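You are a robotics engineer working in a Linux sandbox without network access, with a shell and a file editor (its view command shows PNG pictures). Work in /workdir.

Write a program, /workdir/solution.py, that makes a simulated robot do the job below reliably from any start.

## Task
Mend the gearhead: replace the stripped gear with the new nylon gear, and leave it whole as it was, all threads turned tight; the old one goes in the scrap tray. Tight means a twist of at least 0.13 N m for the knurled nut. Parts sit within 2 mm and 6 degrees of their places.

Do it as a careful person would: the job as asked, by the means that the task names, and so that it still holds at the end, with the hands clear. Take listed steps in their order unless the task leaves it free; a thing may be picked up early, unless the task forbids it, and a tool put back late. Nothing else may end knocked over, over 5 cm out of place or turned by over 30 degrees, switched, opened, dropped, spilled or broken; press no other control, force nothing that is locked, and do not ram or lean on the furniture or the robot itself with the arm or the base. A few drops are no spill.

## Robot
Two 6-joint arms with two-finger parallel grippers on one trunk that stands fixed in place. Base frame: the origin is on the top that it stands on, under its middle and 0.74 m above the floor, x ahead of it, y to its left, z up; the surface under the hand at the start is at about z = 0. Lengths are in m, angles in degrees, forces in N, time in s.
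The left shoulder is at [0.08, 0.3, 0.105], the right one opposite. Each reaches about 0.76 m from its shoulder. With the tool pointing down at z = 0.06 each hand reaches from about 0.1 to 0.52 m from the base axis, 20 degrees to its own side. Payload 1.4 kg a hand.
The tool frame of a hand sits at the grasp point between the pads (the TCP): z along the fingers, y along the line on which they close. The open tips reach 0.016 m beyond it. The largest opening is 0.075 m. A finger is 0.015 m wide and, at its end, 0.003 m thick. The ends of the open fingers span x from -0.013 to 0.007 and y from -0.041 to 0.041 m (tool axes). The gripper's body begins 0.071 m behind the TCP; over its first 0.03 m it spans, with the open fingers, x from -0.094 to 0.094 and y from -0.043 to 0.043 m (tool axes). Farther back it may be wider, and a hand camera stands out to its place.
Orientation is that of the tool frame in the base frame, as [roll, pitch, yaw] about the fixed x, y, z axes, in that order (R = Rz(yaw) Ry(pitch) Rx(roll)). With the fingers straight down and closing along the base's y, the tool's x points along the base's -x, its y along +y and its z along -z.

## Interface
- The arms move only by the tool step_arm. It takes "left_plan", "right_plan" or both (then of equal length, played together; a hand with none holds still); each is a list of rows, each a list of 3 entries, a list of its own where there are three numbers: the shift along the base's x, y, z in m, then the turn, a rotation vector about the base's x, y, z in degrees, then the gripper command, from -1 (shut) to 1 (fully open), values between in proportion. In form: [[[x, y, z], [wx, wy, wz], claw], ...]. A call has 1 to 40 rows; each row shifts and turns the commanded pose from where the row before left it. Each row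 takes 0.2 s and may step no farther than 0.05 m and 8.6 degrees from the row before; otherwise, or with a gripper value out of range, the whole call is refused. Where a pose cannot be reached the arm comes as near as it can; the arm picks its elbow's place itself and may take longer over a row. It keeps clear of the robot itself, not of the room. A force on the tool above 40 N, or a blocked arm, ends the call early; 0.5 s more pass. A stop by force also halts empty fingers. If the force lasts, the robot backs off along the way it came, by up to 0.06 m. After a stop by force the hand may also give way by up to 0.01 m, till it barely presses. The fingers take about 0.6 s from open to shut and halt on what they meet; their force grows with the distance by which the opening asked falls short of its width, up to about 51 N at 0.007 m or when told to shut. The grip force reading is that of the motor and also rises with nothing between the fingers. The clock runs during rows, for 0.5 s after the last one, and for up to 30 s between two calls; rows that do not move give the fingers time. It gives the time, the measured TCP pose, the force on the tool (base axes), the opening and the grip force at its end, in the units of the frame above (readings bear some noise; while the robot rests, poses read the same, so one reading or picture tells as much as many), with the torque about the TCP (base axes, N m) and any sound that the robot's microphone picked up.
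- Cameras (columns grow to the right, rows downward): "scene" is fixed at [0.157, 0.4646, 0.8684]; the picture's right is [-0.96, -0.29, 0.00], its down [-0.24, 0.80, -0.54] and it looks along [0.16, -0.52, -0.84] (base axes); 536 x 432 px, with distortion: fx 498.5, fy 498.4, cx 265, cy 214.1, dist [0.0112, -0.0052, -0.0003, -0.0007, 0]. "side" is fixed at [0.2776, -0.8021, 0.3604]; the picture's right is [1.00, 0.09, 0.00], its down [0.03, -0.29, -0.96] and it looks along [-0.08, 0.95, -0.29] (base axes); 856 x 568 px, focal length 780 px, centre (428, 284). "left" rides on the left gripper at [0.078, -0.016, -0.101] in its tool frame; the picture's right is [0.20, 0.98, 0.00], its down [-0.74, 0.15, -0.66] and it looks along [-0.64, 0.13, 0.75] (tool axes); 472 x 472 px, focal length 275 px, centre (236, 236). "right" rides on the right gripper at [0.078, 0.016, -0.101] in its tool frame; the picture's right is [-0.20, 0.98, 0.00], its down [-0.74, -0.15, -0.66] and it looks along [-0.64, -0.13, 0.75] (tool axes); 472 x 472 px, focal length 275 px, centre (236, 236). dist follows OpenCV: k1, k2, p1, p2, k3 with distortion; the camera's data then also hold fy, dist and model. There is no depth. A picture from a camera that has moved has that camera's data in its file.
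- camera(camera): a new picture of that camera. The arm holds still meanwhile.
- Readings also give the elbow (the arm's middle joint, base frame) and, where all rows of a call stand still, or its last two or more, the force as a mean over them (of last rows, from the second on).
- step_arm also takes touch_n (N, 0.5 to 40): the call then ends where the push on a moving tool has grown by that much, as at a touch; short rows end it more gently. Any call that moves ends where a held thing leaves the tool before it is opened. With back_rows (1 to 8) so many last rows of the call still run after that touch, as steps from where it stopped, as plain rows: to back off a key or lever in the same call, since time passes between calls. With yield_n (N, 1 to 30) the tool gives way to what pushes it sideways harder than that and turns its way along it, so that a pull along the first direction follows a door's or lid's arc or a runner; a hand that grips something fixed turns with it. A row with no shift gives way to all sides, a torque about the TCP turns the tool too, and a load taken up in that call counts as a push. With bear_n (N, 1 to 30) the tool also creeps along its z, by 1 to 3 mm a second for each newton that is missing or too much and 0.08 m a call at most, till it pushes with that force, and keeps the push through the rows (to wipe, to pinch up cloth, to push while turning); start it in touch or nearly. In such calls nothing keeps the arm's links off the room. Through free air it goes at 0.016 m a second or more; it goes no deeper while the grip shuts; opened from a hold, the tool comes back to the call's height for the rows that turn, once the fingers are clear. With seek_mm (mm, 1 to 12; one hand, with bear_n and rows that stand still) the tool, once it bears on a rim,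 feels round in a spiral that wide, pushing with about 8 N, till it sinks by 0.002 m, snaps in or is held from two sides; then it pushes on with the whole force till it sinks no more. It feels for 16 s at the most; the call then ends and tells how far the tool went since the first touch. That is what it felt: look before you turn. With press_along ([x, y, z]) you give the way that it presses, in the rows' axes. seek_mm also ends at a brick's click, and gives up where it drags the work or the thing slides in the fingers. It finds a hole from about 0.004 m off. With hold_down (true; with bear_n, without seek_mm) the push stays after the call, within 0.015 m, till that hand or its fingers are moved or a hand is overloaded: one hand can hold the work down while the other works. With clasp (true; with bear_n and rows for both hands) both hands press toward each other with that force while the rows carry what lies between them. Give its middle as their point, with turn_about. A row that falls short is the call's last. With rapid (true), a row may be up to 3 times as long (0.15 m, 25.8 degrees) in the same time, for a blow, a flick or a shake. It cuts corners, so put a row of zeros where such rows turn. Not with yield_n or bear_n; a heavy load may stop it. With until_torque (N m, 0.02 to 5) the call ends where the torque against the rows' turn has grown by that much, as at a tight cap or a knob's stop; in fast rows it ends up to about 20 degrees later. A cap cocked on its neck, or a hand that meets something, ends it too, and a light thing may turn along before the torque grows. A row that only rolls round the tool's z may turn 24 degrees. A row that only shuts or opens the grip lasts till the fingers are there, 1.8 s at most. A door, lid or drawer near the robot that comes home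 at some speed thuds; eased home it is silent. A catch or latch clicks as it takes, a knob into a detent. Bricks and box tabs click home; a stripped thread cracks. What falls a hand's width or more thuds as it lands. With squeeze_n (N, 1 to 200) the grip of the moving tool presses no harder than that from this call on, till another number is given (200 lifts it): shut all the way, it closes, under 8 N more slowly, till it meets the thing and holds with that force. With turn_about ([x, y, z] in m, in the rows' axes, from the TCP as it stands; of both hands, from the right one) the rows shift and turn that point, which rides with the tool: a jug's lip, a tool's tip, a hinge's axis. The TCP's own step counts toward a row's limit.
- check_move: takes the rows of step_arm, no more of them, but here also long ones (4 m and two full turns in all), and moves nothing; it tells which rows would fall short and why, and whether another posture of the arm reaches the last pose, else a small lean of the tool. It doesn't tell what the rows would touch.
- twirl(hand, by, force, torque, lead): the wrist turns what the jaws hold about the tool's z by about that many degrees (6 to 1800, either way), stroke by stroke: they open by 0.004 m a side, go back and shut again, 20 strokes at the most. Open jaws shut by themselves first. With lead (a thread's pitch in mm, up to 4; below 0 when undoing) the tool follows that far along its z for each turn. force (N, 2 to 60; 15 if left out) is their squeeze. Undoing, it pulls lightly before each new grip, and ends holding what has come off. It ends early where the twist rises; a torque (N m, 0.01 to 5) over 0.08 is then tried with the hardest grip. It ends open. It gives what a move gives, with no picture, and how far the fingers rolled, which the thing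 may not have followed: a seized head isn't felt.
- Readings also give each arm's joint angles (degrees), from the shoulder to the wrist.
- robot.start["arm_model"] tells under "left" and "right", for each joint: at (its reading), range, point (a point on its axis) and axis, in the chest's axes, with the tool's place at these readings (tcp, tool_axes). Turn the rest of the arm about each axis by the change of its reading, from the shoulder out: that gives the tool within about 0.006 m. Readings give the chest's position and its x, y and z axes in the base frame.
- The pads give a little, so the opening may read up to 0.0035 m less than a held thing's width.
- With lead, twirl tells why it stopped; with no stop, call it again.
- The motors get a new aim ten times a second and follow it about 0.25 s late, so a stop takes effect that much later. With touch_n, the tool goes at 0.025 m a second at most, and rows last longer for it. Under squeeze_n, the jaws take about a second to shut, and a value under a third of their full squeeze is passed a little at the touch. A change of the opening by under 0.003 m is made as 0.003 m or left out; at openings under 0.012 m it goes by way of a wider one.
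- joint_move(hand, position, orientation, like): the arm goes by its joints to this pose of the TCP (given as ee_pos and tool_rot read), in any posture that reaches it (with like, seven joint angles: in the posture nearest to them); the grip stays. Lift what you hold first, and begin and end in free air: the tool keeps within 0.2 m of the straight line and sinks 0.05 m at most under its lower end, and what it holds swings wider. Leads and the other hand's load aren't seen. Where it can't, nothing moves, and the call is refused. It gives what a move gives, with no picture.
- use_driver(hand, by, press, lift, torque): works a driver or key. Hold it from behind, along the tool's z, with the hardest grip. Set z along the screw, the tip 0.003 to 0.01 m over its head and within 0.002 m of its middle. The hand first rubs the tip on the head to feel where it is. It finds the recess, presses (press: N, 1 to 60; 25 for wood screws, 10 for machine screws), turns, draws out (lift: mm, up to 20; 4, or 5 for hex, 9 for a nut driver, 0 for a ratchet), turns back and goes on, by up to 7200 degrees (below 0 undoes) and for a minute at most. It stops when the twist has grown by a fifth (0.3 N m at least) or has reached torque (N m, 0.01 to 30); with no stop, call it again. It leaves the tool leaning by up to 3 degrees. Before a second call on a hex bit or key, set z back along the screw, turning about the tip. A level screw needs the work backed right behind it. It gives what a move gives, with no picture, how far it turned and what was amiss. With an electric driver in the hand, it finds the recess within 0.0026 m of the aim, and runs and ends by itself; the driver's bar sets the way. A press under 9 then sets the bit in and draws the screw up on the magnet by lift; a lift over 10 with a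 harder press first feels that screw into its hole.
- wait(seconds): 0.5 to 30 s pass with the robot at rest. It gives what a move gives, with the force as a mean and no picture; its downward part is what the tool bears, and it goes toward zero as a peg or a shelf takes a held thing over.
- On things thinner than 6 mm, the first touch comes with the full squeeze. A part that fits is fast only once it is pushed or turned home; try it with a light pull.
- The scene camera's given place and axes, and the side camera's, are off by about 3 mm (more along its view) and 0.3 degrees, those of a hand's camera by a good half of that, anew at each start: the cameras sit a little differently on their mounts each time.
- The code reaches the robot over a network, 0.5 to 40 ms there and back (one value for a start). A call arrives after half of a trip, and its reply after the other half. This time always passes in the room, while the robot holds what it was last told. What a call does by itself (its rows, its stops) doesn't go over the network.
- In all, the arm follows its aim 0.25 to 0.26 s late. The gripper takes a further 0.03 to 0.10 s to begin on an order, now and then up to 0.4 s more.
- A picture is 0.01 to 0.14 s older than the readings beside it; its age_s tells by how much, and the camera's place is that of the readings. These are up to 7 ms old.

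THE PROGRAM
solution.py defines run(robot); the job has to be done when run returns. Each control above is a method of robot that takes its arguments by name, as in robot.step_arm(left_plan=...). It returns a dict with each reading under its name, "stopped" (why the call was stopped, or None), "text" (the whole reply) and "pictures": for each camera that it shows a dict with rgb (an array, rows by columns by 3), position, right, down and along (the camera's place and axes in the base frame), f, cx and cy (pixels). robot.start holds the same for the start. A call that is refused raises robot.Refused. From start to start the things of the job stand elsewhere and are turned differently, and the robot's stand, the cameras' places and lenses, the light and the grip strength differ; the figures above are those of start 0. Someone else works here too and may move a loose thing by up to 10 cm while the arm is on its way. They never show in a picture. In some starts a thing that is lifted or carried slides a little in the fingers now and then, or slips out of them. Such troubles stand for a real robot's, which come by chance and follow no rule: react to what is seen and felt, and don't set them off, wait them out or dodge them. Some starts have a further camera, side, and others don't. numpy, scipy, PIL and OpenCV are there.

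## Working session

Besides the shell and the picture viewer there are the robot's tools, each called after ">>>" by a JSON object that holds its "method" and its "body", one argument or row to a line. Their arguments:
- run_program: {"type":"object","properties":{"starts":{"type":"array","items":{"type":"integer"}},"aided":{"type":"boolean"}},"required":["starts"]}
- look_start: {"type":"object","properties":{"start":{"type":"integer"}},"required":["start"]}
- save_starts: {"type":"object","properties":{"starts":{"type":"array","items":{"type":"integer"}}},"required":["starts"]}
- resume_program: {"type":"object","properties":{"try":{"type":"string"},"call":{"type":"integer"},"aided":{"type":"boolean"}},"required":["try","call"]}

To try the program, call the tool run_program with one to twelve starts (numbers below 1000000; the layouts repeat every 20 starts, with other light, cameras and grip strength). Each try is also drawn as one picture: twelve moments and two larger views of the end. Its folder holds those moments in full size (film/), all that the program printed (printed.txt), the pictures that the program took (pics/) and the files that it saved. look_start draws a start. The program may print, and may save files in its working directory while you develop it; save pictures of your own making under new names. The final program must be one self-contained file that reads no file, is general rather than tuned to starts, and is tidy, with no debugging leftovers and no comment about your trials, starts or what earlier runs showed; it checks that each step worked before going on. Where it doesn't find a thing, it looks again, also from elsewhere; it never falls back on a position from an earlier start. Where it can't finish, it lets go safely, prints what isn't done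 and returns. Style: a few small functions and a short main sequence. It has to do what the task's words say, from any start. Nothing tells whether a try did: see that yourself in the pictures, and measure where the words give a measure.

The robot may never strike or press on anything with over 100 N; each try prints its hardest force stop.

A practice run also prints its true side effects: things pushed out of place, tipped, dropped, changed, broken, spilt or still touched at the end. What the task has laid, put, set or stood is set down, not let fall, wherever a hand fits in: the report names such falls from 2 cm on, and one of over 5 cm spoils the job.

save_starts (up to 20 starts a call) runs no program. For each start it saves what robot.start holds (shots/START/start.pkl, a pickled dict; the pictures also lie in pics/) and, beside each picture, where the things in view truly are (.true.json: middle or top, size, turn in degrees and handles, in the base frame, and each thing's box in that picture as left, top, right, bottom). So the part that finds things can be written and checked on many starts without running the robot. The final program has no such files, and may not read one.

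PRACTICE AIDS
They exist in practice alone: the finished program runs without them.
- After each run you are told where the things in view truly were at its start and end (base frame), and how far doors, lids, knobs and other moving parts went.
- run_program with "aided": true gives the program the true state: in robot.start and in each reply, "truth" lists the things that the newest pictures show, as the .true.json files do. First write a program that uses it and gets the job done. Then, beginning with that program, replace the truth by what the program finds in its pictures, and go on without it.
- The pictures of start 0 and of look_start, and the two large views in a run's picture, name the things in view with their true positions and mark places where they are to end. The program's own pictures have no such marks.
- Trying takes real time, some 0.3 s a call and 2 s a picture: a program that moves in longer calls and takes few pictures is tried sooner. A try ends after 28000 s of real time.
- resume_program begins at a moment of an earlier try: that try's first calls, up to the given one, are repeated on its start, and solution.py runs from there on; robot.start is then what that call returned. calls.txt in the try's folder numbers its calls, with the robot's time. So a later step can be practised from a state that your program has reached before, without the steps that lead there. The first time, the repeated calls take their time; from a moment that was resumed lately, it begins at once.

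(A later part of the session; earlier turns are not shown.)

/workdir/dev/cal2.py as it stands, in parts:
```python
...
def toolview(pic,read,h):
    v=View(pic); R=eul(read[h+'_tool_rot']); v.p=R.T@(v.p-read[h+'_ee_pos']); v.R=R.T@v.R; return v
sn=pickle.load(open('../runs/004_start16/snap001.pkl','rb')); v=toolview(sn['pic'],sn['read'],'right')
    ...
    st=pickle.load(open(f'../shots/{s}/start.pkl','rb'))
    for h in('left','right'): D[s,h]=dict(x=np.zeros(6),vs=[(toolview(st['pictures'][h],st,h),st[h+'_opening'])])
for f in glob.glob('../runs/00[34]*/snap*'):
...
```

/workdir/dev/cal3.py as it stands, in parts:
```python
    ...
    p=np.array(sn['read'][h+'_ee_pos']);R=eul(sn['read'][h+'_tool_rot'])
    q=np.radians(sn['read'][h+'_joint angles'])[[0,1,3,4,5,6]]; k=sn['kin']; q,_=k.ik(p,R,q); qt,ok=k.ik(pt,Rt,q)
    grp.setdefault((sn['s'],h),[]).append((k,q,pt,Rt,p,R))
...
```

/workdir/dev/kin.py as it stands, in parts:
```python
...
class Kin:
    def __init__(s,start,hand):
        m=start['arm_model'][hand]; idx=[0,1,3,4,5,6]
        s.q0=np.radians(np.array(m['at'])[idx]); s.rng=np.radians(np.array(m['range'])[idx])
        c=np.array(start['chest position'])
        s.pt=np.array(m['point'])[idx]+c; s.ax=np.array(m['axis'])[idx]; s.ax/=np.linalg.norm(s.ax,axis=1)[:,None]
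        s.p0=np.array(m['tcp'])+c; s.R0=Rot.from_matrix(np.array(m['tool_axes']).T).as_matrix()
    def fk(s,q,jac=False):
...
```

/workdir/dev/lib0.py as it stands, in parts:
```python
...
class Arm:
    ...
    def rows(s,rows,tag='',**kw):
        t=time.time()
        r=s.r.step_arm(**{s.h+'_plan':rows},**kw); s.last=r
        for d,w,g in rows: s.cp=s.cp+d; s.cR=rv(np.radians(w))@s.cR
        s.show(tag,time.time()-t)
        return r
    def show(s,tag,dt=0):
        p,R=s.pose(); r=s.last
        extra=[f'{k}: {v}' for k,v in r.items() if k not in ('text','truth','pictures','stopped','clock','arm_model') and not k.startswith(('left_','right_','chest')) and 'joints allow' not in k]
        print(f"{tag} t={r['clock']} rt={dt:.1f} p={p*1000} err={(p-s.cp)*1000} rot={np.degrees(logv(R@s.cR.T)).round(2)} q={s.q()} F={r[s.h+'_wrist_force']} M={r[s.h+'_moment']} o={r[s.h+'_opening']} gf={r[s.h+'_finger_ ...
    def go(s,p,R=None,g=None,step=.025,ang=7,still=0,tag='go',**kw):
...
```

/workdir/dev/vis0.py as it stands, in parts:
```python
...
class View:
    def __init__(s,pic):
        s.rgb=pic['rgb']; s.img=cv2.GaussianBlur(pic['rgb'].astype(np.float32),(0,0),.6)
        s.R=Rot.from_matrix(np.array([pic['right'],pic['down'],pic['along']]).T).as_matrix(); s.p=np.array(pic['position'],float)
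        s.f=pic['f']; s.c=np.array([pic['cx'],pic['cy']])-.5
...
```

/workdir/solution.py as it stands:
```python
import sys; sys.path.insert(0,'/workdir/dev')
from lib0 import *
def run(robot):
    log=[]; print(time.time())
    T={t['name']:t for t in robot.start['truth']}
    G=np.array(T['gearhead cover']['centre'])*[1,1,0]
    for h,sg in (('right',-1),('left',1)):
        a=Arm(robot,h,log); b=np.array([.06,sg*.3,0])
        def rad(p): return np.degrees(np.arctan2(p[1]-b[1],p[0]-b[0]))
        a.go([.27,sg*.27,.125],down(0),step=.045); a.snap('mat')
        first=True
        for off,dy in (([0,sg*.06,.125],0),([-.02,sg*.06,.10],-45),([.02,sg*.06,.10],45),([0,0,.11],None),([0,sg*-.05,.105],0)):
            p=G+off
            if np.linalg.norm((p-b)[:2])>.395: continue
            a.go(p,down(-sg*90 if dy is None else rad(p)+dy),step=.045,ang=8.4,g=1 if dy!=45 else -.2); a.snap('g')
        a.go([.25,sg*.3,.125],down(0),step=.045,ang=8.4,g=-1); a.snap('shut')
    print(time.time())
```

```bash
cd /workdir/dev; cat > c1_geom.py <<'E'
import cv2
import numpy as np
from scipy.spatial.transform import Rotation

MM = 0.001
DEG = np.pi / 180


class Trouble(Exception):
    """A step that did not work out."""


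# ---------------------------------------------------------------- poses

def turn(vector):
    return cv2.Rodrigues(np.array(vector, float))[0]


def pose(place=(0, 0, 0), axes=None):
    T = np.eye(4)
    T[:3, 3] = place
    if axes is not None:
        T[:3, :3] = axes
    return T


def level(place, yaw=0.0):
    return pose(place, turn([0, 0, yaw]))


def down(place, yaw):
    """Tool pose with the fingers straight down and the camera looking toward yaw."""
    return level(place, yaw) @ np.diag([-1.0, 1, -1, 1])


def nudge(T, step):
    """T shifted by step[:3] and turned about its own origin by step[3:]."""
    return pose(T[:3, 3] + step[:3], turn(step[3:6]) @ T[:3, :3])


def gap(to, start):
    """The step that nudges start onto to."""
    spin = Rotation.from_matrix(to[:3, :3] @ start[:3, :3].T).as_rotvec()
    return np.r_[to[:3, 3] - start[:3, 3], spin]


def raised(T, height):
    return pose([0, 0, height]) @ T


def apply(T, points):
    return np.asarray(points) @ T[:3, :3].T + T[:3, 3]


def norm(vector):
    return float(np.linalg.norm(vector))


def wrap(angle, period=2 * np.pi):
    return (angle + period / 2) % period - period / 2


def slopes(function, size, step=1e-5):
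    """Derivatives at zero of a function of a vector, one column for each entry."""
    base = function(np.zeros(size))
    return np.stack([(function(e * step) - base) / step for e in np.eye(size)], -1)


# ---------------------------------------------------------------- outlines
# An outline is an array of pairs: a point on an edge and one a little further along it.

def line(a, b, step=3 * MM):
    a, b = np.array(a, float), np.array(b, float)
    count = max(2, int(norm(b - a) / step))
    share = (np.arange(count)[:, None] + [0.5, 0.51]) / count
    return a + share[..., None] * (b - a)


def path(corners, step=3 * MM):
    return np.concatenate([line(a, b, step) for a, b in zip(corners, corners[1:])])


def rectangle(x0, x1, y0, y1, z, step=3 * MM):
    return path([(x0, y0, z), (x1, y0, z), (x1, y1, z), (x0, y1, z), (x0, y0, z)], step)


def ring(centre, radius, z, count=16):
    angle = np.arange(count)[:, None] * 2 * np.pi / count + [0, 0.01]
    return np.stack([centre[0] + radius * np.cos(angle), centre[1] + radius * np.sin(angle),
                     np.full_like(angle, z)], -1)


def block(centre, half_x, half_y, z0, z1):
    x, y = centre[:2]
    return [[x - half_x, y - half_y, z0], [x + half_x, y + half_y, z1]]


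def hidden(points, eye, blocks):
    """Which points lie behind one of the blocks as seen from the eye."""
    blocks = np.reshape(blocks, (-1, 2, 3))
    sight = (eye - points + 1e-9)[:, None, None]
    reach = (blocks[None] - points[:, None, None]) / sight
    enter, leave = reach.min(2).max(2), reach.max(2).min(2)
    return ((leave > np.maximum(enter, 0) + 0.003) & (enter < 1)).any(1)


# ---------------------------------------------------------------- pictures

def sample(image, pixels):
    pixels = np.asarray(pixels, np.float32)
    return cv2.remap(image, pixels[..., 0], pixels[..., 1], cv2.INTER_LINEAR,
                     borderMode=cv2.BORDER_REPLICATE)


def normals(pairs):
    along = pairs[:, 1] - pairs[:, 0]
    return along[:, ::-1] * [1, -1] / (np.linalg.norm(along, axis=1, keepdims=True) + 1e-12)


class View:
    """A picture with the pose of its camera."""

    def __init__(self, picture):
        self.rgb = picture["rgb"]
        self.image = cv2.GaussianBlur(self.rgb.astype(np.float32), (0, 0), 0.6)
        axes = np.transpose([picture["right"], picture["down"], picture["along"]])
        self.pose = pose(picture["position"], Rotation.from_matrix(axes).as_matrix())
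        self.focal = np.array([picture["f"], picture.get("fy", picture["f"])])
        self.centre = np.array([picture["cx"], picture["cy"]]) - 0.5
        self.lens = picture.get("dist")
        self.blocked = np.zeros(self.rgb.shape[:2], np.float32)
        self.blocked[:3] = self.blocked[-3:] = self.blocked[:, :3] = self.blocked[:, -3:] = 1

    def project(self, points, camera=None):
        camera = self.pose if camera is None else camera
        local = (points - camera[:3, 3]) @ camera[:3, :3]
        flat = local[..., :2] / np.maximum(local[..., 2:], 1e-3)
        if self.lens is not None:
            k1, k2, p1, p2, k3 = self.lens
            r2 = np.minimum((flat ** 2).sum(-1, keepdims=True), 1)
            skew = 2 * (flat @ [p2, p1])[..., None]
            flat = flat * (1 + r2 * (k1 + r2 * (k2 + r2 * k3)) + skew) + r2 * [p2, p1]
        return flat * self.focal + self.centre

    def free(self, pixels):
        return sample(self.blocked, pixels[None])[0] < 0.5

    def edges(self, pixels, across, span):
        """Offset to the best edge across each pixel, and its weight."""
        steps = np.arange(-span - 1, span + 1.01, 0.5)
        probes = pixels[:, None] + steps[:, None] * across[:, None]
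        along = (across[:, ::-1] * [1, -1])[:, None]
        profile = sum(sample(self.image, probes + k * along) for k in (-1, 0, 1)) / 3
        slope = np.linalg.norm(profile[:, 2:] - profile[:, :-2], axis=2)
        before, here, after, steps = slope[:, :-2], slope[:, 1:-1], slope[:, 2:], steps[2:-2]
        score = np.sqrt(here) * (here >= np.maximum(before, after)) * np.exp(-0.5 * (steps / span) ** 2)
        best = np.arange(len(pixels)), score.argmax(1)
        bend = np.minimum(before[best] - 2 * here[best] + after[best], -1e-6)
        offset = steps[best[1]] + 0.25 * (before[best] - after[best]) / bend
        found = (score[best] > 0) & (here[best] > 5)
        return np.where(found, offset, 0), np.where(found, np.minimum(here[best] / 20, 1), 0)

    def best_shift(self, pairs, reach):
        """The shift in pixels that lays a drawn outline best on edges of its own direction."""
        gx, gy = (cv2.Sobel(self.image, cv2.CV_32F, *order) / 8 for order in ((1, 0), (0, 1)))
        xx, xy, yy = (gx * gx).sum(2), (gx * gy).sum(2), (gy * gy).sum(2)
        field = cv2.GaussianBlur(np.dstack([xx - yy, 2 * xy]) / (xx + yy + 100)[..., None], (0, 0), 2)
        nx, ny = normals(pairs).T
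        shifts = np.mgrid[-reach:reach + 1:2, -reach:reach + 1:2].reshape(2, -1).T
        score = (sample(field, pairs[:, 0] + shifts[:, None]) * np.c_[nx * nx - ny * ny, 2 * nx * ny]).sum((1, 2))
        return shifts[score.argmax()]


class Fit:
    """Parameters that lay an outline on a picture's edges.

    draw(x) gives the outline in pixels, shown(x) the samples in sight, and
    spread is the covariance of x about zero before the picture is seen.
    """

    def __init__(self, view, draw, shown, spread, spans, guess=None):
        root = np.linalg.cholesky(spread)
        x = np.zeros(len(root)) if guess is None else np.array(guess, float)
        for span in spans:
            pairs = draw(x)
            pixels, across = pairs[:, 0], normals(pairs)
            offset, weight = view.edges(pixels, across, span)
            seen = shown(x) & view.free(pixels)
            J = slopes(lambda d: (draw(x + d)[:, 0] * across).sum(1), len(x), 1e-6) @ root
            step = np.zeros(len(x))
            for _ in range(6):
                trust = 0.5 * seen * weight / (1 + ((offset - J @ step) / (0.25 * span)) ** 2) ** 2
                H = J.T @ (J * trust[:, None]) + np.eye(len(x))
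                step = np.linalg.solve(H, J.T @ (trust * offset) - np.linalg.solve(root, x))
            x = x + root @ step
        self.x, self.spread = x, root @ np.linalg.inv(H) @ root.T
        self.pixels, self.seen = pixels, seen
        self.hit = seen & (weight > 0) & (np.abs(offset - J @ step) < 0.7)
        self.count = int(self.hit.sum())
        self.share = self.count / max(seen.sum(), 1)
E
cat > c2_arm.py <<'E'


# ---------------------------------------------------------------- the arms

OPEN = 75 * MM
TIP = 16 * MM
FINGER = np.array([(6.31, 16.92, -34.01), (6.14, 7.54, -11.16), (6.09, 2.64, 16.28),
                   (5.18, 0.12, 16.40), (-6.34, -0.07, 15.44), (-33.6, 0.97, -15.68)]) * MM
JOINTS = [0, 1, 3, 4, 5, 6]


class Chain:
    """The arm's geometry as its motors read it."""

    def __init__(self, start, side):
        model, chest = start["arm_model"][side], np.array(start["chest position"])
        self.zero = np.array(model["at"])[JOINTS] * DEG
        self.limits = np.array(model["range"])[JOINTS] * DEG
        self.points = np.array(model["point"])[JOINTS] + chest
        self.axes = np.array(model["axis"])[JOINTS]
        self.tool = pose(model["tcp"] + chest, Rotation.from_matrix(np.transpose(model["tool_axes"])).as_matrix())

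    def forward(self, angles):
        """The tool's pose and its derivatives by the joints."""
        T, axes, points = np.eye(4), [], []
        for axis, point, angle in zip(self.axes, self.points, angles - self.zero):
            axes.append(T[:3, :3] @ axis)
            points.append(apply(T, point))
            R = turn(axis * angle)
            T = T @ pose(point - R @ point, R)
        T = T @ self.tool
        return T, np.vstack([np.cross(axes, T[:3, 3] - points).T, np.transpose(axes)])

    def solve(self, T, angles):
        """Joint angles near the given ones for a tool pose; None if it is too far off."""
        for _ in range(40):
            now, J = self.forward(angles)
            miss = gap(T, now)
            if np.abs(miss).max() < 2e-6:
                return angles
            step = np.linalg.solve(J.T @ J + 1e-6 * np.eye(6), J.T @ miss)
            angles = angles + step * min(1, 0.4 / np.abs(step).max())
        return None


class Arm:
    """One arm. It learns from its camera how far its true pose lies from its readings."""

    def __init__(self, robot, side):
        self.robot, self.side, self.reply = robot, side, robot.start
        self.chain = Chain(robot.start, side)
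        self.foot = self.chain.points[0]
        self.aim, self.jaws = self.reading(), OPEN
        # Errors of the six joints, of the arm's foot (shift, turn) and of the tool's place.
        self.error = np.zeros(15)
        self.spread = np.diag(np.repeat([0.015, 0.035, 0.012, 0.01, 0.0005], 3) ** 2)
        self.looked_at = self.angles()
        self.mount = np.linalg.inv(self.aim) @ View(robot.start["pictures"][side]).pose

    def read(self, name):
        return self.reply[f"{self.side}_{name}"]

    def reading(self):
        return pose(self.read("ee_pos"), Rotation.from_euler("xyz", self.read("tool_rot"), True).as_matrix())

    def angles(self):
        rough = np.array(self.read("joint angles"))[JOINTS] * DEG
        exact = self.chain.solve(self.reading(), rough)
        return rough if exact is None else exact

    def model(self, angles, error):
        T = self.chain.forward(angles + error[:6])[0] @ pose(error[12:])
        return nudge(pose(self.foot), error[6:12]) @ pose(-self.foot) @ T

    def pose(self):
        """Where the tool truly is."""
        return self.model(self.angles(), self.error)

    def angles_for(self, T):
        """The readings of the joints that put the tool truly at T; None if out of reach."""
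        foot = nudge(pose(self.foot), self.error[6:12]) @ pose(-self.foot)
        T = np.linalg.inv(foot) @ T @ pose(-self.error[12:])
        angles = self.chain.solve(T, self.angles())
        return None if angles is None else angles - self.error[:6]

    def bearing(self, place):
        return np.arctan2(place[1] - self.foot[1], place[0] - self.foot[0])

    def yaw(self):
        x = self.pose()[:2, 0]
        return np.arctan2(-x[1], -x[0])

    def call(self, name, **arguments):
        self.reply = getattr(self.robot, name)(**arguments)
        return self.reply

    def play(self, steps, **options):
        """Runs rows, each a step of the aim, with the jaws as they are told."""
        claw = float(np.clip(2 * self.jaws / OPEN - 1, -1, 1))
        rows = [[list(map(float, s[:3])), [float(a / DEG) for a in s[3:]], claw] for s in steps]
        self.call("step_arm", **{f"{self.side}_plan": rows}, **options)
        for step in steps:
            self.aim = nudge(self.aim, step)
        short = any("out of reach" in key for key in self.reply)
        if self.reply["stopped"] or short or {"touch_n", "bear_n", "yield_n", "until_torque"} & set(options):
            self.aim = self.reading()
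        return self.reply

    def rows_to(self, aims, pace=0.04):
        steps, last = [], self.aim
        for aim in aims:
            whole = gap(aim, last)
            count = int(max(norm(whole[:3]) / pace, norm(whole[3:]) / (8.3 * DEG))) + 1
            steps += [whole / count] * count
            last = aim
        return steps

    def aim_for(self, T):
        angles = self.angles_for(T)
        if angles is None:
            raise Trouble(f"the {self.side} hand cannot reach {T[:3, 3].round(3)}")
        return self.chain.forward(angles)[0]

    def move(self, *poses, jaws=None, pace=0.04, rest=0, **options):
        """Straight moves through true poses."""
        self.jaws = self.jaws if jaws is None else jaws
        steps = self.rows_to([self.aim_for(T) for T in poses], pace) + [np.zeros(6)] * rest
        for first in range(0, len(steps), 40):
            self.play(steps[first:first + 40], **options)
        return self.reply

    def settle(self, T, within=0.6 * MM, tries=5, weights=(1, 1, 0.5)):
        """Creeps onto T against the friction of the joints."""
        for _ in range(tries):
            miss = gap(self.aim_for(T), self.reading())
            if norm(miss[:3] * weights) < within and norm(miss[3:]) < 0.8 * DEG:
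                return True
            self.play(self.rows_to([nudge(self.aim, 0.8 * miss)]))
        return False

    def grip(self, jaws, **options):
        self.jaws = jaws
        self.play([np.zeros(6)], **options)
        return self.read("opening")

    def fingers(self, opening, sign):
        return FINGER * [1, sign, 1] + [0, sign * opening / 2, 0]

    def look(self):
        """A picture from the hand, with the fingers masked."""
        view = View(self.robot.camera(camera=self.side)["pictures"][self.side])
        opening = self.read("opening")
        for sign in (-1, 1):
            corners = view.project(self.fingers(opening, sign), self.mount)
            flanks = corners[[-1, 0]] + 8 * (corners[[-1, 0]] - corners[[-2, 1]])
            shape = np.int32(np.vstack([corners, flanks]))
            cv2.fillPoly(view.blocked, [shape], 1)
            cv2.polylines(view.blocked, [shape], True, 1, 5)
        view.blocked[int(view.project(np.array([0, 0, -0.055]), self.mount)[1]):] = 1
        view.pose = self.pose() @ self.mount
        return view

    def find_mount(self):
        """Measures the camera's place on the hand from the open fingers."""
        view = View(self.robot.camera(camera=self.side)["pictures"][self.side])
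        outline = np.concatenate([path(self.fingers(self.read("opening"), s), 1.5 * MM) for s in (-1, 1)])
        shift = view.best_shift(view.project(outline, self.mount), 12)
        guess = np.r_[-self.mount[:3, :2] @ (shift / view.focal) * 0.13, 0, 0, 0]
        fit = Fit(view, lambda x: view.project(outline, nudge(self.mount, x)), lambda x: True,
                  np.diag(np.repeat([0.003, 0.002], 3) ** 2), (6, 4, 3, 2, 1.5, 1.5), guess)
        if fit.share > 0.7:
            self.mount = nudge(self.mount, fit.x)
        return fit.share > 0.7

    def locate(self, view, frame, outline, blocks):
        """Corrects the arm's errors from a picture of a known outline that stands at frame."""
        angles = self.angles()
        travel = np.minimum(np.abs(angles - self.looked_at) / (10 * DEG), 1)
        spread = self.spread + np.diag(np.r_[(0.3 + travel) * [0.05, 0.05, 0.05, 0.1, 0.1, 0.2] * DEG, np.zeros(9)] ** 2)
        camera = self.model(angles, self.error) @ self.mount
        H = slopes(lambda d: gap(self.model(angles, self.error + d) @ self.mount, camera), 15)
        prior = H @ spread @ H.T
        points, to_frame = apply(frame, outline), np.linalg.inv(frame)

        def draw(x):
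            return view.project(points, nudge(camera, x))

        def shown(x):
            return ~hidden(outline[:, 0], apply(to_frame, camera[:3, 3] + x[:3]), blocks)

        fits = [Fit(view, draw, shown, prior, spans) for spans in ((3, 2, 1.5, 1.5), (7, 5, 3, 2, 1.5, 1.5))]
        if prior[3, 3] > DEG ** 2 or max(fit.share for fit in fits) < 0.7:
            for roll in np.arange(-6, 7, 2) * DEG:
                guess = np.r_[0, 0, 0, camera[:3, 2] * roll]
                pairs = draw(guess)
                shift = view.best_shift(pairs[shown(guess) & view.free(pairs[:, 0])], 44) / view.focal
                guess[3:] += 0.85 * camera[:3, :3] @ [shift[1], -shift[0], 0]
                fits.append(Fit(view, draw, shown, prior, (10, 8, 6, 4, 3, 2, 1.5, 1.5), guess))
        fit = max(fits, key=lambda fit: fit.count * fit.share)
        note("locate", view, fit)
        if fit.share < 0.6 or fit.count < 40:
            return False
        gain = spread @ H.T @ np.linalg.inv(prior)
        self.error = self.error + gain @ fit.x
        for _ in range(3):
            self.error += gain @ gap(nudge(camera, fit.x), self.model(angles, self.error) @ self.mount)
        self.spread = spread - gain @ (prior - fit.spread) @ gain.T
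        self.looked_at = angles
        view.pose = self.model(angles, self.error) @ self.mount
        return True
E
cat > c3_model.py <<'E'


# ---------------------------------------------------------------- the gearhead
# Its frame lies on the bench under the middle of the cover, the output shaft toward -y.

STUDS = [np.array([x * 19.5, y * 59]) * MM for y in (-1, 1) for x in (-1, 1)]
SHAFT = np.array([0, -29.8]) * MM
COVER_TOP, NUT_HEIGHT, NUT_RADIUS = 53 * MM, 13 * MM, 9.4 * MM


def gearhead_outline(nuts):
    edges = [rectangle(-0.0445, 0.0445, -0.1047, 0.1047, 0.0053),
             rectangle(-0.0121, 0.0121, -0.0081, 0.0422, 0.0532), ring(SHAFT, 0.0038, 0.0767, 10)]
    blocks = [block((0, 0), 0.0285, 0.0675, 0, 0.0525), block(SHAFT, 0.004, 0.004, 0, 0.076),
              block((0, 0), 0.016, 0.091, 0, 0.017)]
    for s in (-1, 1):
        edges += [path([(-0.0174, s * 0.07, 0.018), (-0.0174, s * 0.0916, 0.018),
                        (0.0174, s * 0.0916, 0.018), (0.0174, s * 0.07, 0.018)]),
                  line((s * 0.029, -0.046, 0.053), (s * 0.029, 0.046, 0.053)),
                  line((-0.009, s * 0.068, 0.053), (0.009, s * 0.068, 0.053))]
    for i in nuts:
        edges += [ring(STUDS[i], NUT_RADIUS, 0.066, 20), ring(STUDS[i], 0.003, 0.066, 8)]
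        blocks.append(block(STUDS[i], 0.009, 0.009, 0, 0.065))
    return np.concatenate(edges), blocks
E
cat > devtools.py <<'E'
import pickle,time,os,sys,numpy as np,cv2
np.set_printoptions(precision=3,suppress=True,linewidth=200)
LOG=[None]; CNT=[0]
def log(*a):
    if LOG[0] is None: LOG[0]=open('log.txt','a',buffering=1)
    print(*a,file=LOG[0])
def note(tag,view=None,fit=None,*more):
    if fit is None: return log('  #',tag,*(() if view is None else (view,)))
    log('  #',tag,'share %.2f n %d'%(fit.share,fit.count),np.round(fit.x*1000,1),*more)
    im=cv2.resize(view.rgb[...,::-1],None,fx=2,fy=2,interpolation=cv2.INTER_CUBIC).copy()
    for p,s,h in zip(fit.pixels,fit.seen,fit.hit):
        if s: cv2.circle(im,tuple(np.int32(np.clip((p+.5)*16,-1e5,1e5))),8,(0,0,255) if h else (255,0,255),-1,cv2.LINE_AA,3)
    os.makedirs('fits',exist_ok=True); cv2.imwrite('fits/%03d_%s.jpg'%(CNT[0],tag.replace(' ','_')),im[:720])
def brief(t):
    return ' | '.join('%s %s t%s y%s'%(x['name'][:14],(np.array(x['centre'])*1000).round().astype(int).tolist(),x['tilt'],int(x['yaw'])) for x in t if 'centre' in x and x['name'].split()[-1] in('nut','gear','cover'))
class Spy:
    def __init__(s,r):
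        s.r=r; s.start=r.start; s.Refused=r.Refused; s.f=open('trace.pkl','wb'); pickle.dump(('start',{},r.start),s.f); s.tr=None; s.last=r.start
    def __getattr__(s,name):
        def f(**kw):
            t=time.time(); CNT[0]+=1
            try: r=getattr(s.r,name)(**kw)
            except s.Refused as e: log(CNT[0],name,'REFUSED',e); raise
            s.last=r
            pickle.dump((name,kw,{k:v for k,v in r.items() if k!='text'}),s.f); s.f.flush()
            h=kw.get('hand') or ('left' if 'left_plan' in kw else 'right')
            o={k:(round(v,3) if isinstance(v,float) else v) for k,v in kw.items() if not k.endswith('plan')}
            if name=='camera': log(CNT[0],name,kw['camera'])
            else:
                pl=kw.get(h+'_plan'); d=''
                if pl: d='n%d d%s w%s g%.1f'%(len(pl),(np.sum([x[0] for x in pl],0)*1000).round(1),np.sum([x[1] for x in pl],0).round(1),(pl[-1][2]+1)*37.5)
                ex=[f'{k}: {v}' for k,v in r.items() if k not in ('text','truth','pictures','stopped','clock') and not k.startswith(('left_','right_','chest')) and 'joints allow' not in k]
                if 'clock' in r: log(CNT[0],name[:5],h[0],d,o or '','-> t%.0f'%r['clock'],(np.array(r[h+'_ee_pos'])*1000).round(1),'F',r.get(h+'_mean force',r[h+'_wrist_force']),'Mz',r[h+'_moment'][2],'o%.1f gf%.0f'%(r[h+'_opening']*1000,r[h+'_finger_force']),r['stopped'] or '',*ex)
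                else: log(CNT[0],name,o,*ex)
            if r.get('truth'):
                b=set(brief(r['truth']).split(' | '))
                if s.tr is not None and b-s.tr: log('     truth:',' | '.join(sorted(b-s.tr)))
                s.tr=b
            return r
        return f
def save(name,obj): pickle.dump(obj,open(name+'.pkl','wb'))
E
cat > build.sh <<'E'
#!/bin/bash
# build.sh main.py : concatenates the parts with the development hooks
cd /workdir/dev
( echo "import sys; sys.path.insert(0,'/workdir/dev')"; echo "from devtools import *"; cat c[0-9]_*.py; cat "$1" ) > ../solution.py
python3 -m py_compile ../solution.py && rm -rf ../__pycache__
E
chmod +x build.sh
cat > e1.py <<'E'

def run(robot):
    robot=Spy(robot)
    T={t['name']:t for t in robot.start['truth']}
    G=level(np.array(T['gearhead cover']['centre'])*[1,1,0])
    a=Arm(robot,'right')
    a.move(down([.27,-.27,.125],0)); log(a.find_mount())
    nuts=[0,1,2,3]
    def sight():
        v=a.look(); ok=a.locate(v,G,*gearhead_outline(nuts)); log('   true',apply(np.linalg.inv(G),a.pose()[:3,3])*1000,a.pose()[:3,2]); return v
    p=apply(G,[*STUDS[0],0]); yaw=a.bearing(p)
    a.move(down(p+[0,0,.125],yaw)); sight()
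    a.move(down(p+[0,0,.092],yaw),jaws=.03); sight()
    a.settle(down(p+[0,0,.092],yaw))
    a.move(down(p+[0,0,.0725],yaw),pace=.01); a.settle(down(p+[0,0,.0725],yaw)); sight()
    a.settle(down(p+[0,0,.0725],yaw))
    save('arm',{k:v for k,v in a.__dict__.items() if k not in('robot','chain')})
    for i in range(4):
        r=a.call('twirl',hand='right',by=-360,force=25,lead=-1.0); log(r['text'].split('elbow')[-1]); a.aim=a.reading(); sight()
        robot.camera(camera='side')
        if a.read('finger_force')>5: break
E
./build.sh e1.py
```

```text
(no output)
```

>>> {"method": "run_program", "body": {
  "starts": [7],
  "aided": true
}}

```text
start 7: the program ran to its end; ended at 61 s after 17 calls; force stops 0; side effects: none; picture: runs/005_start7/film.png
truly, at the start (base frame, m): gearhead cover middle [0.32, -0.08, 0.041], turned -90.0 degrees; new nylon gear middle [0.152, -0.1, 0.008], turned 56.0 degrees; output gear middle [0.32, -0.11, 0.051], turned -90.0 degrees; knurled nut middle [0.3, -0.021, 0.06], turned -90.0 degrees; knurled nut middle [0.34, -0.021, 0.06], turned -90.0 degrees; knurled nut middle [0.3, -0.139, 0.06], turned -90.0 degrees; knurled nut middle [0.339, -0.139, 0.06], turned -90.0 degrees; scrap top [0.428, 0.192, 0.004], turned -107.0 degrees; scrap tray middle [0.428, 0.192, 0.018], turned -107.0 degrees; parts tray middle [0.39, -0.41, 0.01], turned -90.0 degrees; gearhead leaflet middle [0.647, -0.122, 0.133], turned -86.0 degrees; taped stock carton middle [0.695, -0.53, 0.055], turned -94.0 degrees
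truly, at the end (base frame, m): gearhead cover middle [0.32, -0.08, 0.041], turned -90.0 degrees; new nylon gear middle [0.152, -0.1, 0.008], turned 56.0 degrees; output gear middle [0.32, -0.11, 0.051], turned -90.0 degrees; knurled nut middle [0.301, -0.021, 0.06], turned -90.0 degrees; knurled nut middle [0.34, -0.021, 0.06], turned -90.0 degrees; knurled nut middle [0.3, -0.139, 0.06], turned 40.0 degrees; knurled nut middle [0.34, -0.139, 0.06], turned -90.0 degrees; scrap top [0.428, 0.192, 0.004], turned -107.0 degrees; scrap tray middle [0.428, 0.192, 0.018], turned -107.0 degrees; parts tray middle [0.39, -0.41, 0.01], turned -90.0 degrees; gearhead leaflet middle [0.647, -0.122, 0.133], turned -86.0 degrees
```

```bash
cd /workdir; cat runs/005*/log.txt
```

```text
1 step_ r n4 d[-129.5   26.2    5.8] w[-0.4 -1.5  0. ] g75.0  -> t1 [ 272.3 -274.1  126.1] F [1.3, 0.4, 0.9] Mz 0.02 o75.1 gf0 
2 camera right
True
3 step_ r n5 d[ 30.5 131.    0. ] w[-0.   0.  33.8] g75.0  -> t3 [ 301.5 -139.5  125.7] F [-1.5, -2.4, -1.6] Mz -0.06 o75.1 gf0 
4 camera right
  # locate share 0.98 n 317 [ 1.7 -2.4  0.4 -4.2  6.7  3.1]
   true [-17.562 -62.103 125.474] [ 0.002  0.005 -1.   ]
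5 step_ r n1 d[ -0.9   2.7 -32.8] w[ 0.2 -0.4 -0.2] g30.0  -> t5 [ 300.3 -137.1   94.6] F [0.2, 0.2, 0.8] Mz 0.01 o30.3 gf0 
6 camera right
  # locate share 0.98 n 308 [-0.2 -0.3  0.1 -1.4  1.4  0.6]
   true [-19.197 -60.183  94.339] [-0.001 -0.001 -1.   ]
7 step_ r n1 d[-0.2  1.  -1.9] w[ 0.  -0.   0.2] g30.0  -> t6 [ 300.1 -136.6   93.3] F [1.5, -0.1, 1.1] Mz 0.02 o30.3 gf0 
8 step_ r n1 d[-0.1  0.6 -0.8] w[ 0.  -0.   0.2] g30.0  -> t6 [ 299.8 -135.1   92. ] F [-0.2, -0.3, 0.9] Mz 0.04 o30.3 gf0 
9 step_ r n1 d[ 0.2 -0.6  0.2] w[-0.   0.  -0.2] g30.0  -> t7 [ 298.9 -135.6   90.9] F [1.7, -0.3, 0.5] Mz 0.03 o30.3 gf0 
10 step_ r n1 d[ 0.9 -0.2  1.1] w[ 0.  -0.  -0.2] g30.0  -> t8 [ 298.9 -136.    90.9] F [0.0, -1.1, -0.2] Mz 0.0 o30.3 gf0 
11 step_ r n1 d[0.9 0.1 1.1] w[ 0.1 -0.1 -0.1] g30.0  -> t8 [ 300.1 -135.5   91.3] F [0.7, 0.0, -0.2] Mz -0.02 o30.3 gf0 
12 step_ r n2 d[ -1.1  -0.1 -19.2] w[-0.1  0.1  0. ] g30.0  -> t9 [ 298.8 -136.    74.9] F [0.1, 0.1, 1.2] Mz -0.01 o30.3 gf0 
13 step_ r n1 d[ 1.1  0.2 -1.7] w[-0.   0.1 -0.1] g30.0  -> t10 [ 299.9 -135.7   72.8] F [-0.4, 0.8, -0.2] Mz 0.01 o30.3 gf0 
14 camera right
  # locate share 0.92 n 255 [-0.1 -0.   0.  -0.3  0.4  1.3]
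   true [-19.928 -58.927  72.513] [ 0. -0. -1.]
15 twirl r  {'hand': 'right', 'by': -360, 'force': 25, 'lead': -1.0} -> t61 [ 279.8 -126.8   73.2] F [0.44, 0.26, -0.14] Mz 0.03 o0.0 gf23 the grip shut on nothing fingers rolled: -100.0 strokes: 2
     truth: knurled nut [300, -139, 60] t0 y40 | knurled nut [301, -21, 60] t0 y-90 | knurled nut [340, -139, 60] t0 y-90
: [0.0861, -0.286, 0.3689]
chest position: [-0.0001, -0.0002, 0.1049]
chest axes: [[1.0, 0.0, 0.0], [0.0, 1.0, 0.0], [0.0, 0.0, 1.0]]
fingers rolled: -100.0
strokes: 2
stopped: the grip shut on nothing
16 camera right
  # locate share 0.82 n 168 [-0.2  1.2 -0.3  0.6 -0.3  3.4]
   true [-40.276 -48.561  72.579] [ 0.008  0.038 -0.999]
17 camera side
```

```bash
cd /workdir; ls; ls dev runs; cat dev/c1_geom.py
```

```text
dev
pics
runs
shots
solution.py
start0
summ.py
dev:
S1.pkl
__pycache__
build.sh
c1_geom.py
c2_arm.py
c3_model.py
cal1.py
cal2.py
cal3.py
cal4.py
devtools.py
e1.py
fing.pkl
grp.pkl
kin.py
lib0.py
t1.py
vis0.py
zoom.py

runs:
002_start0
003_start7
004_start1
004_start13
004_start16
004_start3
004_start4
004_start6
005_start7
import cv2
import numpy as np
from scipy.spatial.transform import Rotation

MM = 0.001
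DEG = np.pi / 180


class Trouble(Exception):
    """A step that did not work out."""


# ---------------------------------------------------------------- poses

def turn(vector):
    return cv2.Rodrigues(np.array(vector, float))[0]


def pose(place=(0, 0, 0), axes=None):
    T = np.eye(4)
    T[:3, 3] = place
    if axes is not None:
        T[:3, :3] = axes
    return T


def level(place, yaw=0.0):
    return pose(place, turn([0, 0, yaw]))


def down(place, yaw):
    """Tool pose with the fingers straight down and the camera looking toward yaw."""
    return level(place, yaw) @ np.diag([-1.0, 1, -1, 1])


def nudge(T, step):
    """T shifted by step[:3] and turned about its own origin by step[3:]."""
    return pose(T[:3, 3] + step[:3], turn(step[3:6]) @ T[:3, :3])


def gap(to, start):
    """The step that nudges start onto to."""
    spin = Rotation.from_matrix(to[:3, :3] @ start[:3, :3].T).as_rotvec()
    return np.r_[to[:3, 3] - start[:3, 3], spin]


def raised(T, height):
    return pose([0, 0, height]) @ T


def apply(T, points):
    return np.asarray(points) @ T[:3, :3].T + T[:3, 3]


def norm(vector):
    return float(np.linalg.norm(vector))


def wrap(angle, period=2 * np.pi):
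    return (angle + period / 2) % period - period / 2


def slopes(function, size, step=1e-5):
    """Derivatives at zero of a function of a vector, one column for each entry."""
    base = function(np.zeros(size))
    return np.stack([(function(e * step) - base) / step for e in np.eye(size)], -1)


# ---------------------------------------------------------------- outlines
# An outline is an array of pairs: a point on an edge and one a little further along it.

def line(a, b, step=3 * MM):
    a, b = np.array(a, float), np.array(b, float)
    count = max(2, int(norm(b - a) / step))
    share = (np.arange(count)[:, None] + [0.5, 0.51]) / count
    return a + share[..., None] * (b - a)


def path(corners, step=3 * MM):
    return np.concatenate([line(a, b, step) for a, b in zip(corners, corners[1:])])


def rectangle(x0, x1, y0, y1, z, step=3 * MM):
    return path([(x0, y0, z), (x1, y0, z), (x1, y1, z), (x0, y1, z), (x0, y0, z)], step)


def ring(centre, radius, z, count=16):
    angle = np.arange(count)[:, None] * 2 * np.pi / count + [0, 0.01]
    return np.stack([centre[0] + radius * np.cos(angle), centre[1] + radius * np.sin(angle),
                     np.full_like(angle, z)], -1)


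def block(centre, half_x, half_y, z0, z1):
    x, y = centre[:2]
    return [[x - half_x, y - half_y, z0], [x + half_x, y + half_y, z1]]


def hidden(points, eye, blocks):
    """Which points lie behind one of the blocks as seen from the eye."""
    blocks = np.reshape(blocks, (-1, 2, 3))
    sight = (eye - points + 1e-9)[:, None, None]
    reach = (blocks[None] - points[:, None, None]) / sight
    enter, leave = reach.min(2).max(2), reach.max(2).min(2)
    return ((leave > np.maximum(enter, 0) + 0.003) & (enter < 1)).any(1)


# ---------------------------------------------------------------- pictures

def sample(image, pixels):
    pixels = np.asarray(pixels, np.float32)
    return cv2.remap(image, pixels[..., 0], pixels[..., 1], cv2.INTER_LINEAR,
                     borderMode=cv2.BORDER_REPLICATE)


def normals(pairs):
    along = pairs[:, 1] - pairs[:, 0]
    return along[:, ::-1] * [1, -1] / (np.linalg.norm(along, axis=1, keepdims=True) + 1e-12)


class View:
    """A picture with the pose of its camera."""

    def __init__(self, picture):
        self.rgb = picture["rgb"]
        self.image = cv2.GaussianBlur(self.rgb.astype(np.float32), (0, 0), 0.6)
        axes = np.transpose([picture["right"], picture["down"], picture["along"]])
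        self.pose = pose(picture["position"], Rotation.from_matrix(axes).as_matrix())
        self.focal = np.array([picture["f"], picture.get("fy", picture["f"])])
        self.centre = np.array([picture["cx"], picture["cy"]]) - 0.5
        self.lens = picture.get("dist")
        self.blocked = np.zeros(self.rgb.shape[:2], np.float32)
        self.blocked[:3] = self.blocked[-3:] = self.blocked[:, :3] = self.blocked[:, -3:] = 1

    def project(self, points, camera=None):
        camera = self.pose if camera is None else camera
        local = (points - camera[:3, 3]) @ camera[:3, :3]
        flat = local[..., :2] / np.maximum(local[..., 2:], 1e-3)
        if self.lens is not None:
            k1, k2, p1, p2, k3 = self.lens
            r2 = np.minimum((flat ** 2).sum(-1, keepdims=True), 1)
            skew = 2 * (flat @ [p2, p1])[..., None]
            flat = flat * (1 + r2 * (k1 + r2 * (k2 + r2 * k3)) + skew) + r2 * [p2, p1]
        return flat * self.focal + self.centre

    def free(self, pixels):
        return sample(self.blocked, pixels[None])[0] < 0.5

    def edges(self, pixels, across, span):
        """Offset to the best edge across each pixel, and its weight."""
        steps = np.arange(-span - 1, span + 1.01, 0.5)
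        probes = pixels[:, None] + steps[:, None] * across[:, None]
        along = (across[:, ::-1] * [1, -1])[:, None]
        profile = sum(sample(self.image, probes + k * along) for k in (-1, 0, 1)) / 3
        slope = np.linalg.norm(profile[:, 2:] - profile[:, :-2], axis=2)
        before, here, after, steps = slope[:, :-2], slope[:, 1:-1], slope[:, 2:], steps[2:-2]
        score = np.sqrt(here) * (here >= np.maximum(before, after)) * np.exp(-0.5 * (steps / span) ** 2)
        best = np.arange(len(pixels)), score.argmax(1)
        bend = np.minimum(before[best] - 2 * here[best] + after[best], -1e-6)
        offset = steps[best[1]] + 0.25 * (before[best] - after[best]) / bend
        found = (score[best] > 0) & (here[best] > 5)
        return np.where(found, offset, 0), np.where(found, np.minimum(here[best] / 20, 1), 0)

    def best_shift(self, pairs, reach):
        """The shift in pixels that lays a drawn outline best on edges of its own direction."""
        gx, gy = (cv2.Sobel(self.image, cv2.CV_32F, *order) / 8 for order in ((1, 0), (0, 1)))
        xx, xy, yy = (gx * gx).sum(2), (gx * gy).sum(2), (gy * gy).sum(2)
        field = cv2.GaussianBlur(np.dstack([xx - yy, 2 * xy]) / (xx + yy + 100)[..., None], (0, 0), 2)
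        nx, ny = normals(pairs).T
        shifts = np.mgrid[-reach:reach + 1:2, -reach:reach + 1:2].reshape(2, -1).T
        score = (sample(field, pairs[:, 0] + shifts[:, None]) * np.c_[nx * nx - ny * ny, 2 * nx * ny]).sum((1, 2))
        return shifts[score.argmax()]


class Fit:
    """Parameters that lay an outline on a picture's edges.

    draw(x) gives the outline in pixels, shown(x) the samples in sight, and
    spread is the covariance of x about zero before the picture is seen.
    """

    def __init__(self, view, draw, shown, spread, spans, guess=None):
        root = np.linalg.cholesky(spread)
        x = np.zeros(len(root)) if guess is None else np.array(guess, float)
        for span in spans:
            pairs = draw(x)
            pixels, across = pairs[:, 0], normals(pairs)
            offset, weight = view.edges(pixels, across, span)
            seen = shown(x) & view.free(pixels)
            J = slopes(lambda d: (draw(x + d)[:, 0] * across).sum(1), len(x), 1e-6) @ root
            step = np.zeros(len(x))
            for _ in range(6):
                trust = 0.5 * seen * weight / (1 + ((offset - J @ step) / (0.25 * span)) ** 2) ** 2
                H = J.T @ (J * trust[:, None]) + np.eye(len(x))
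                step = np.linalg.solve(H, J.T @ (trust * offset) - np.linalg.solve(root, x))
            x = x + root @ step
        self.x, self.spread = x, root @ np.linalg.inv(H) @ root.T
        self.pixels, self.seen = pixels, seen
        self.hit = seen & (weight > 0) & (np.abs(offset - J @ step) < 0.7)
        self.count = int(self.hit.sum())
        self.share = self.count / max(seen.sum(), 1)
```

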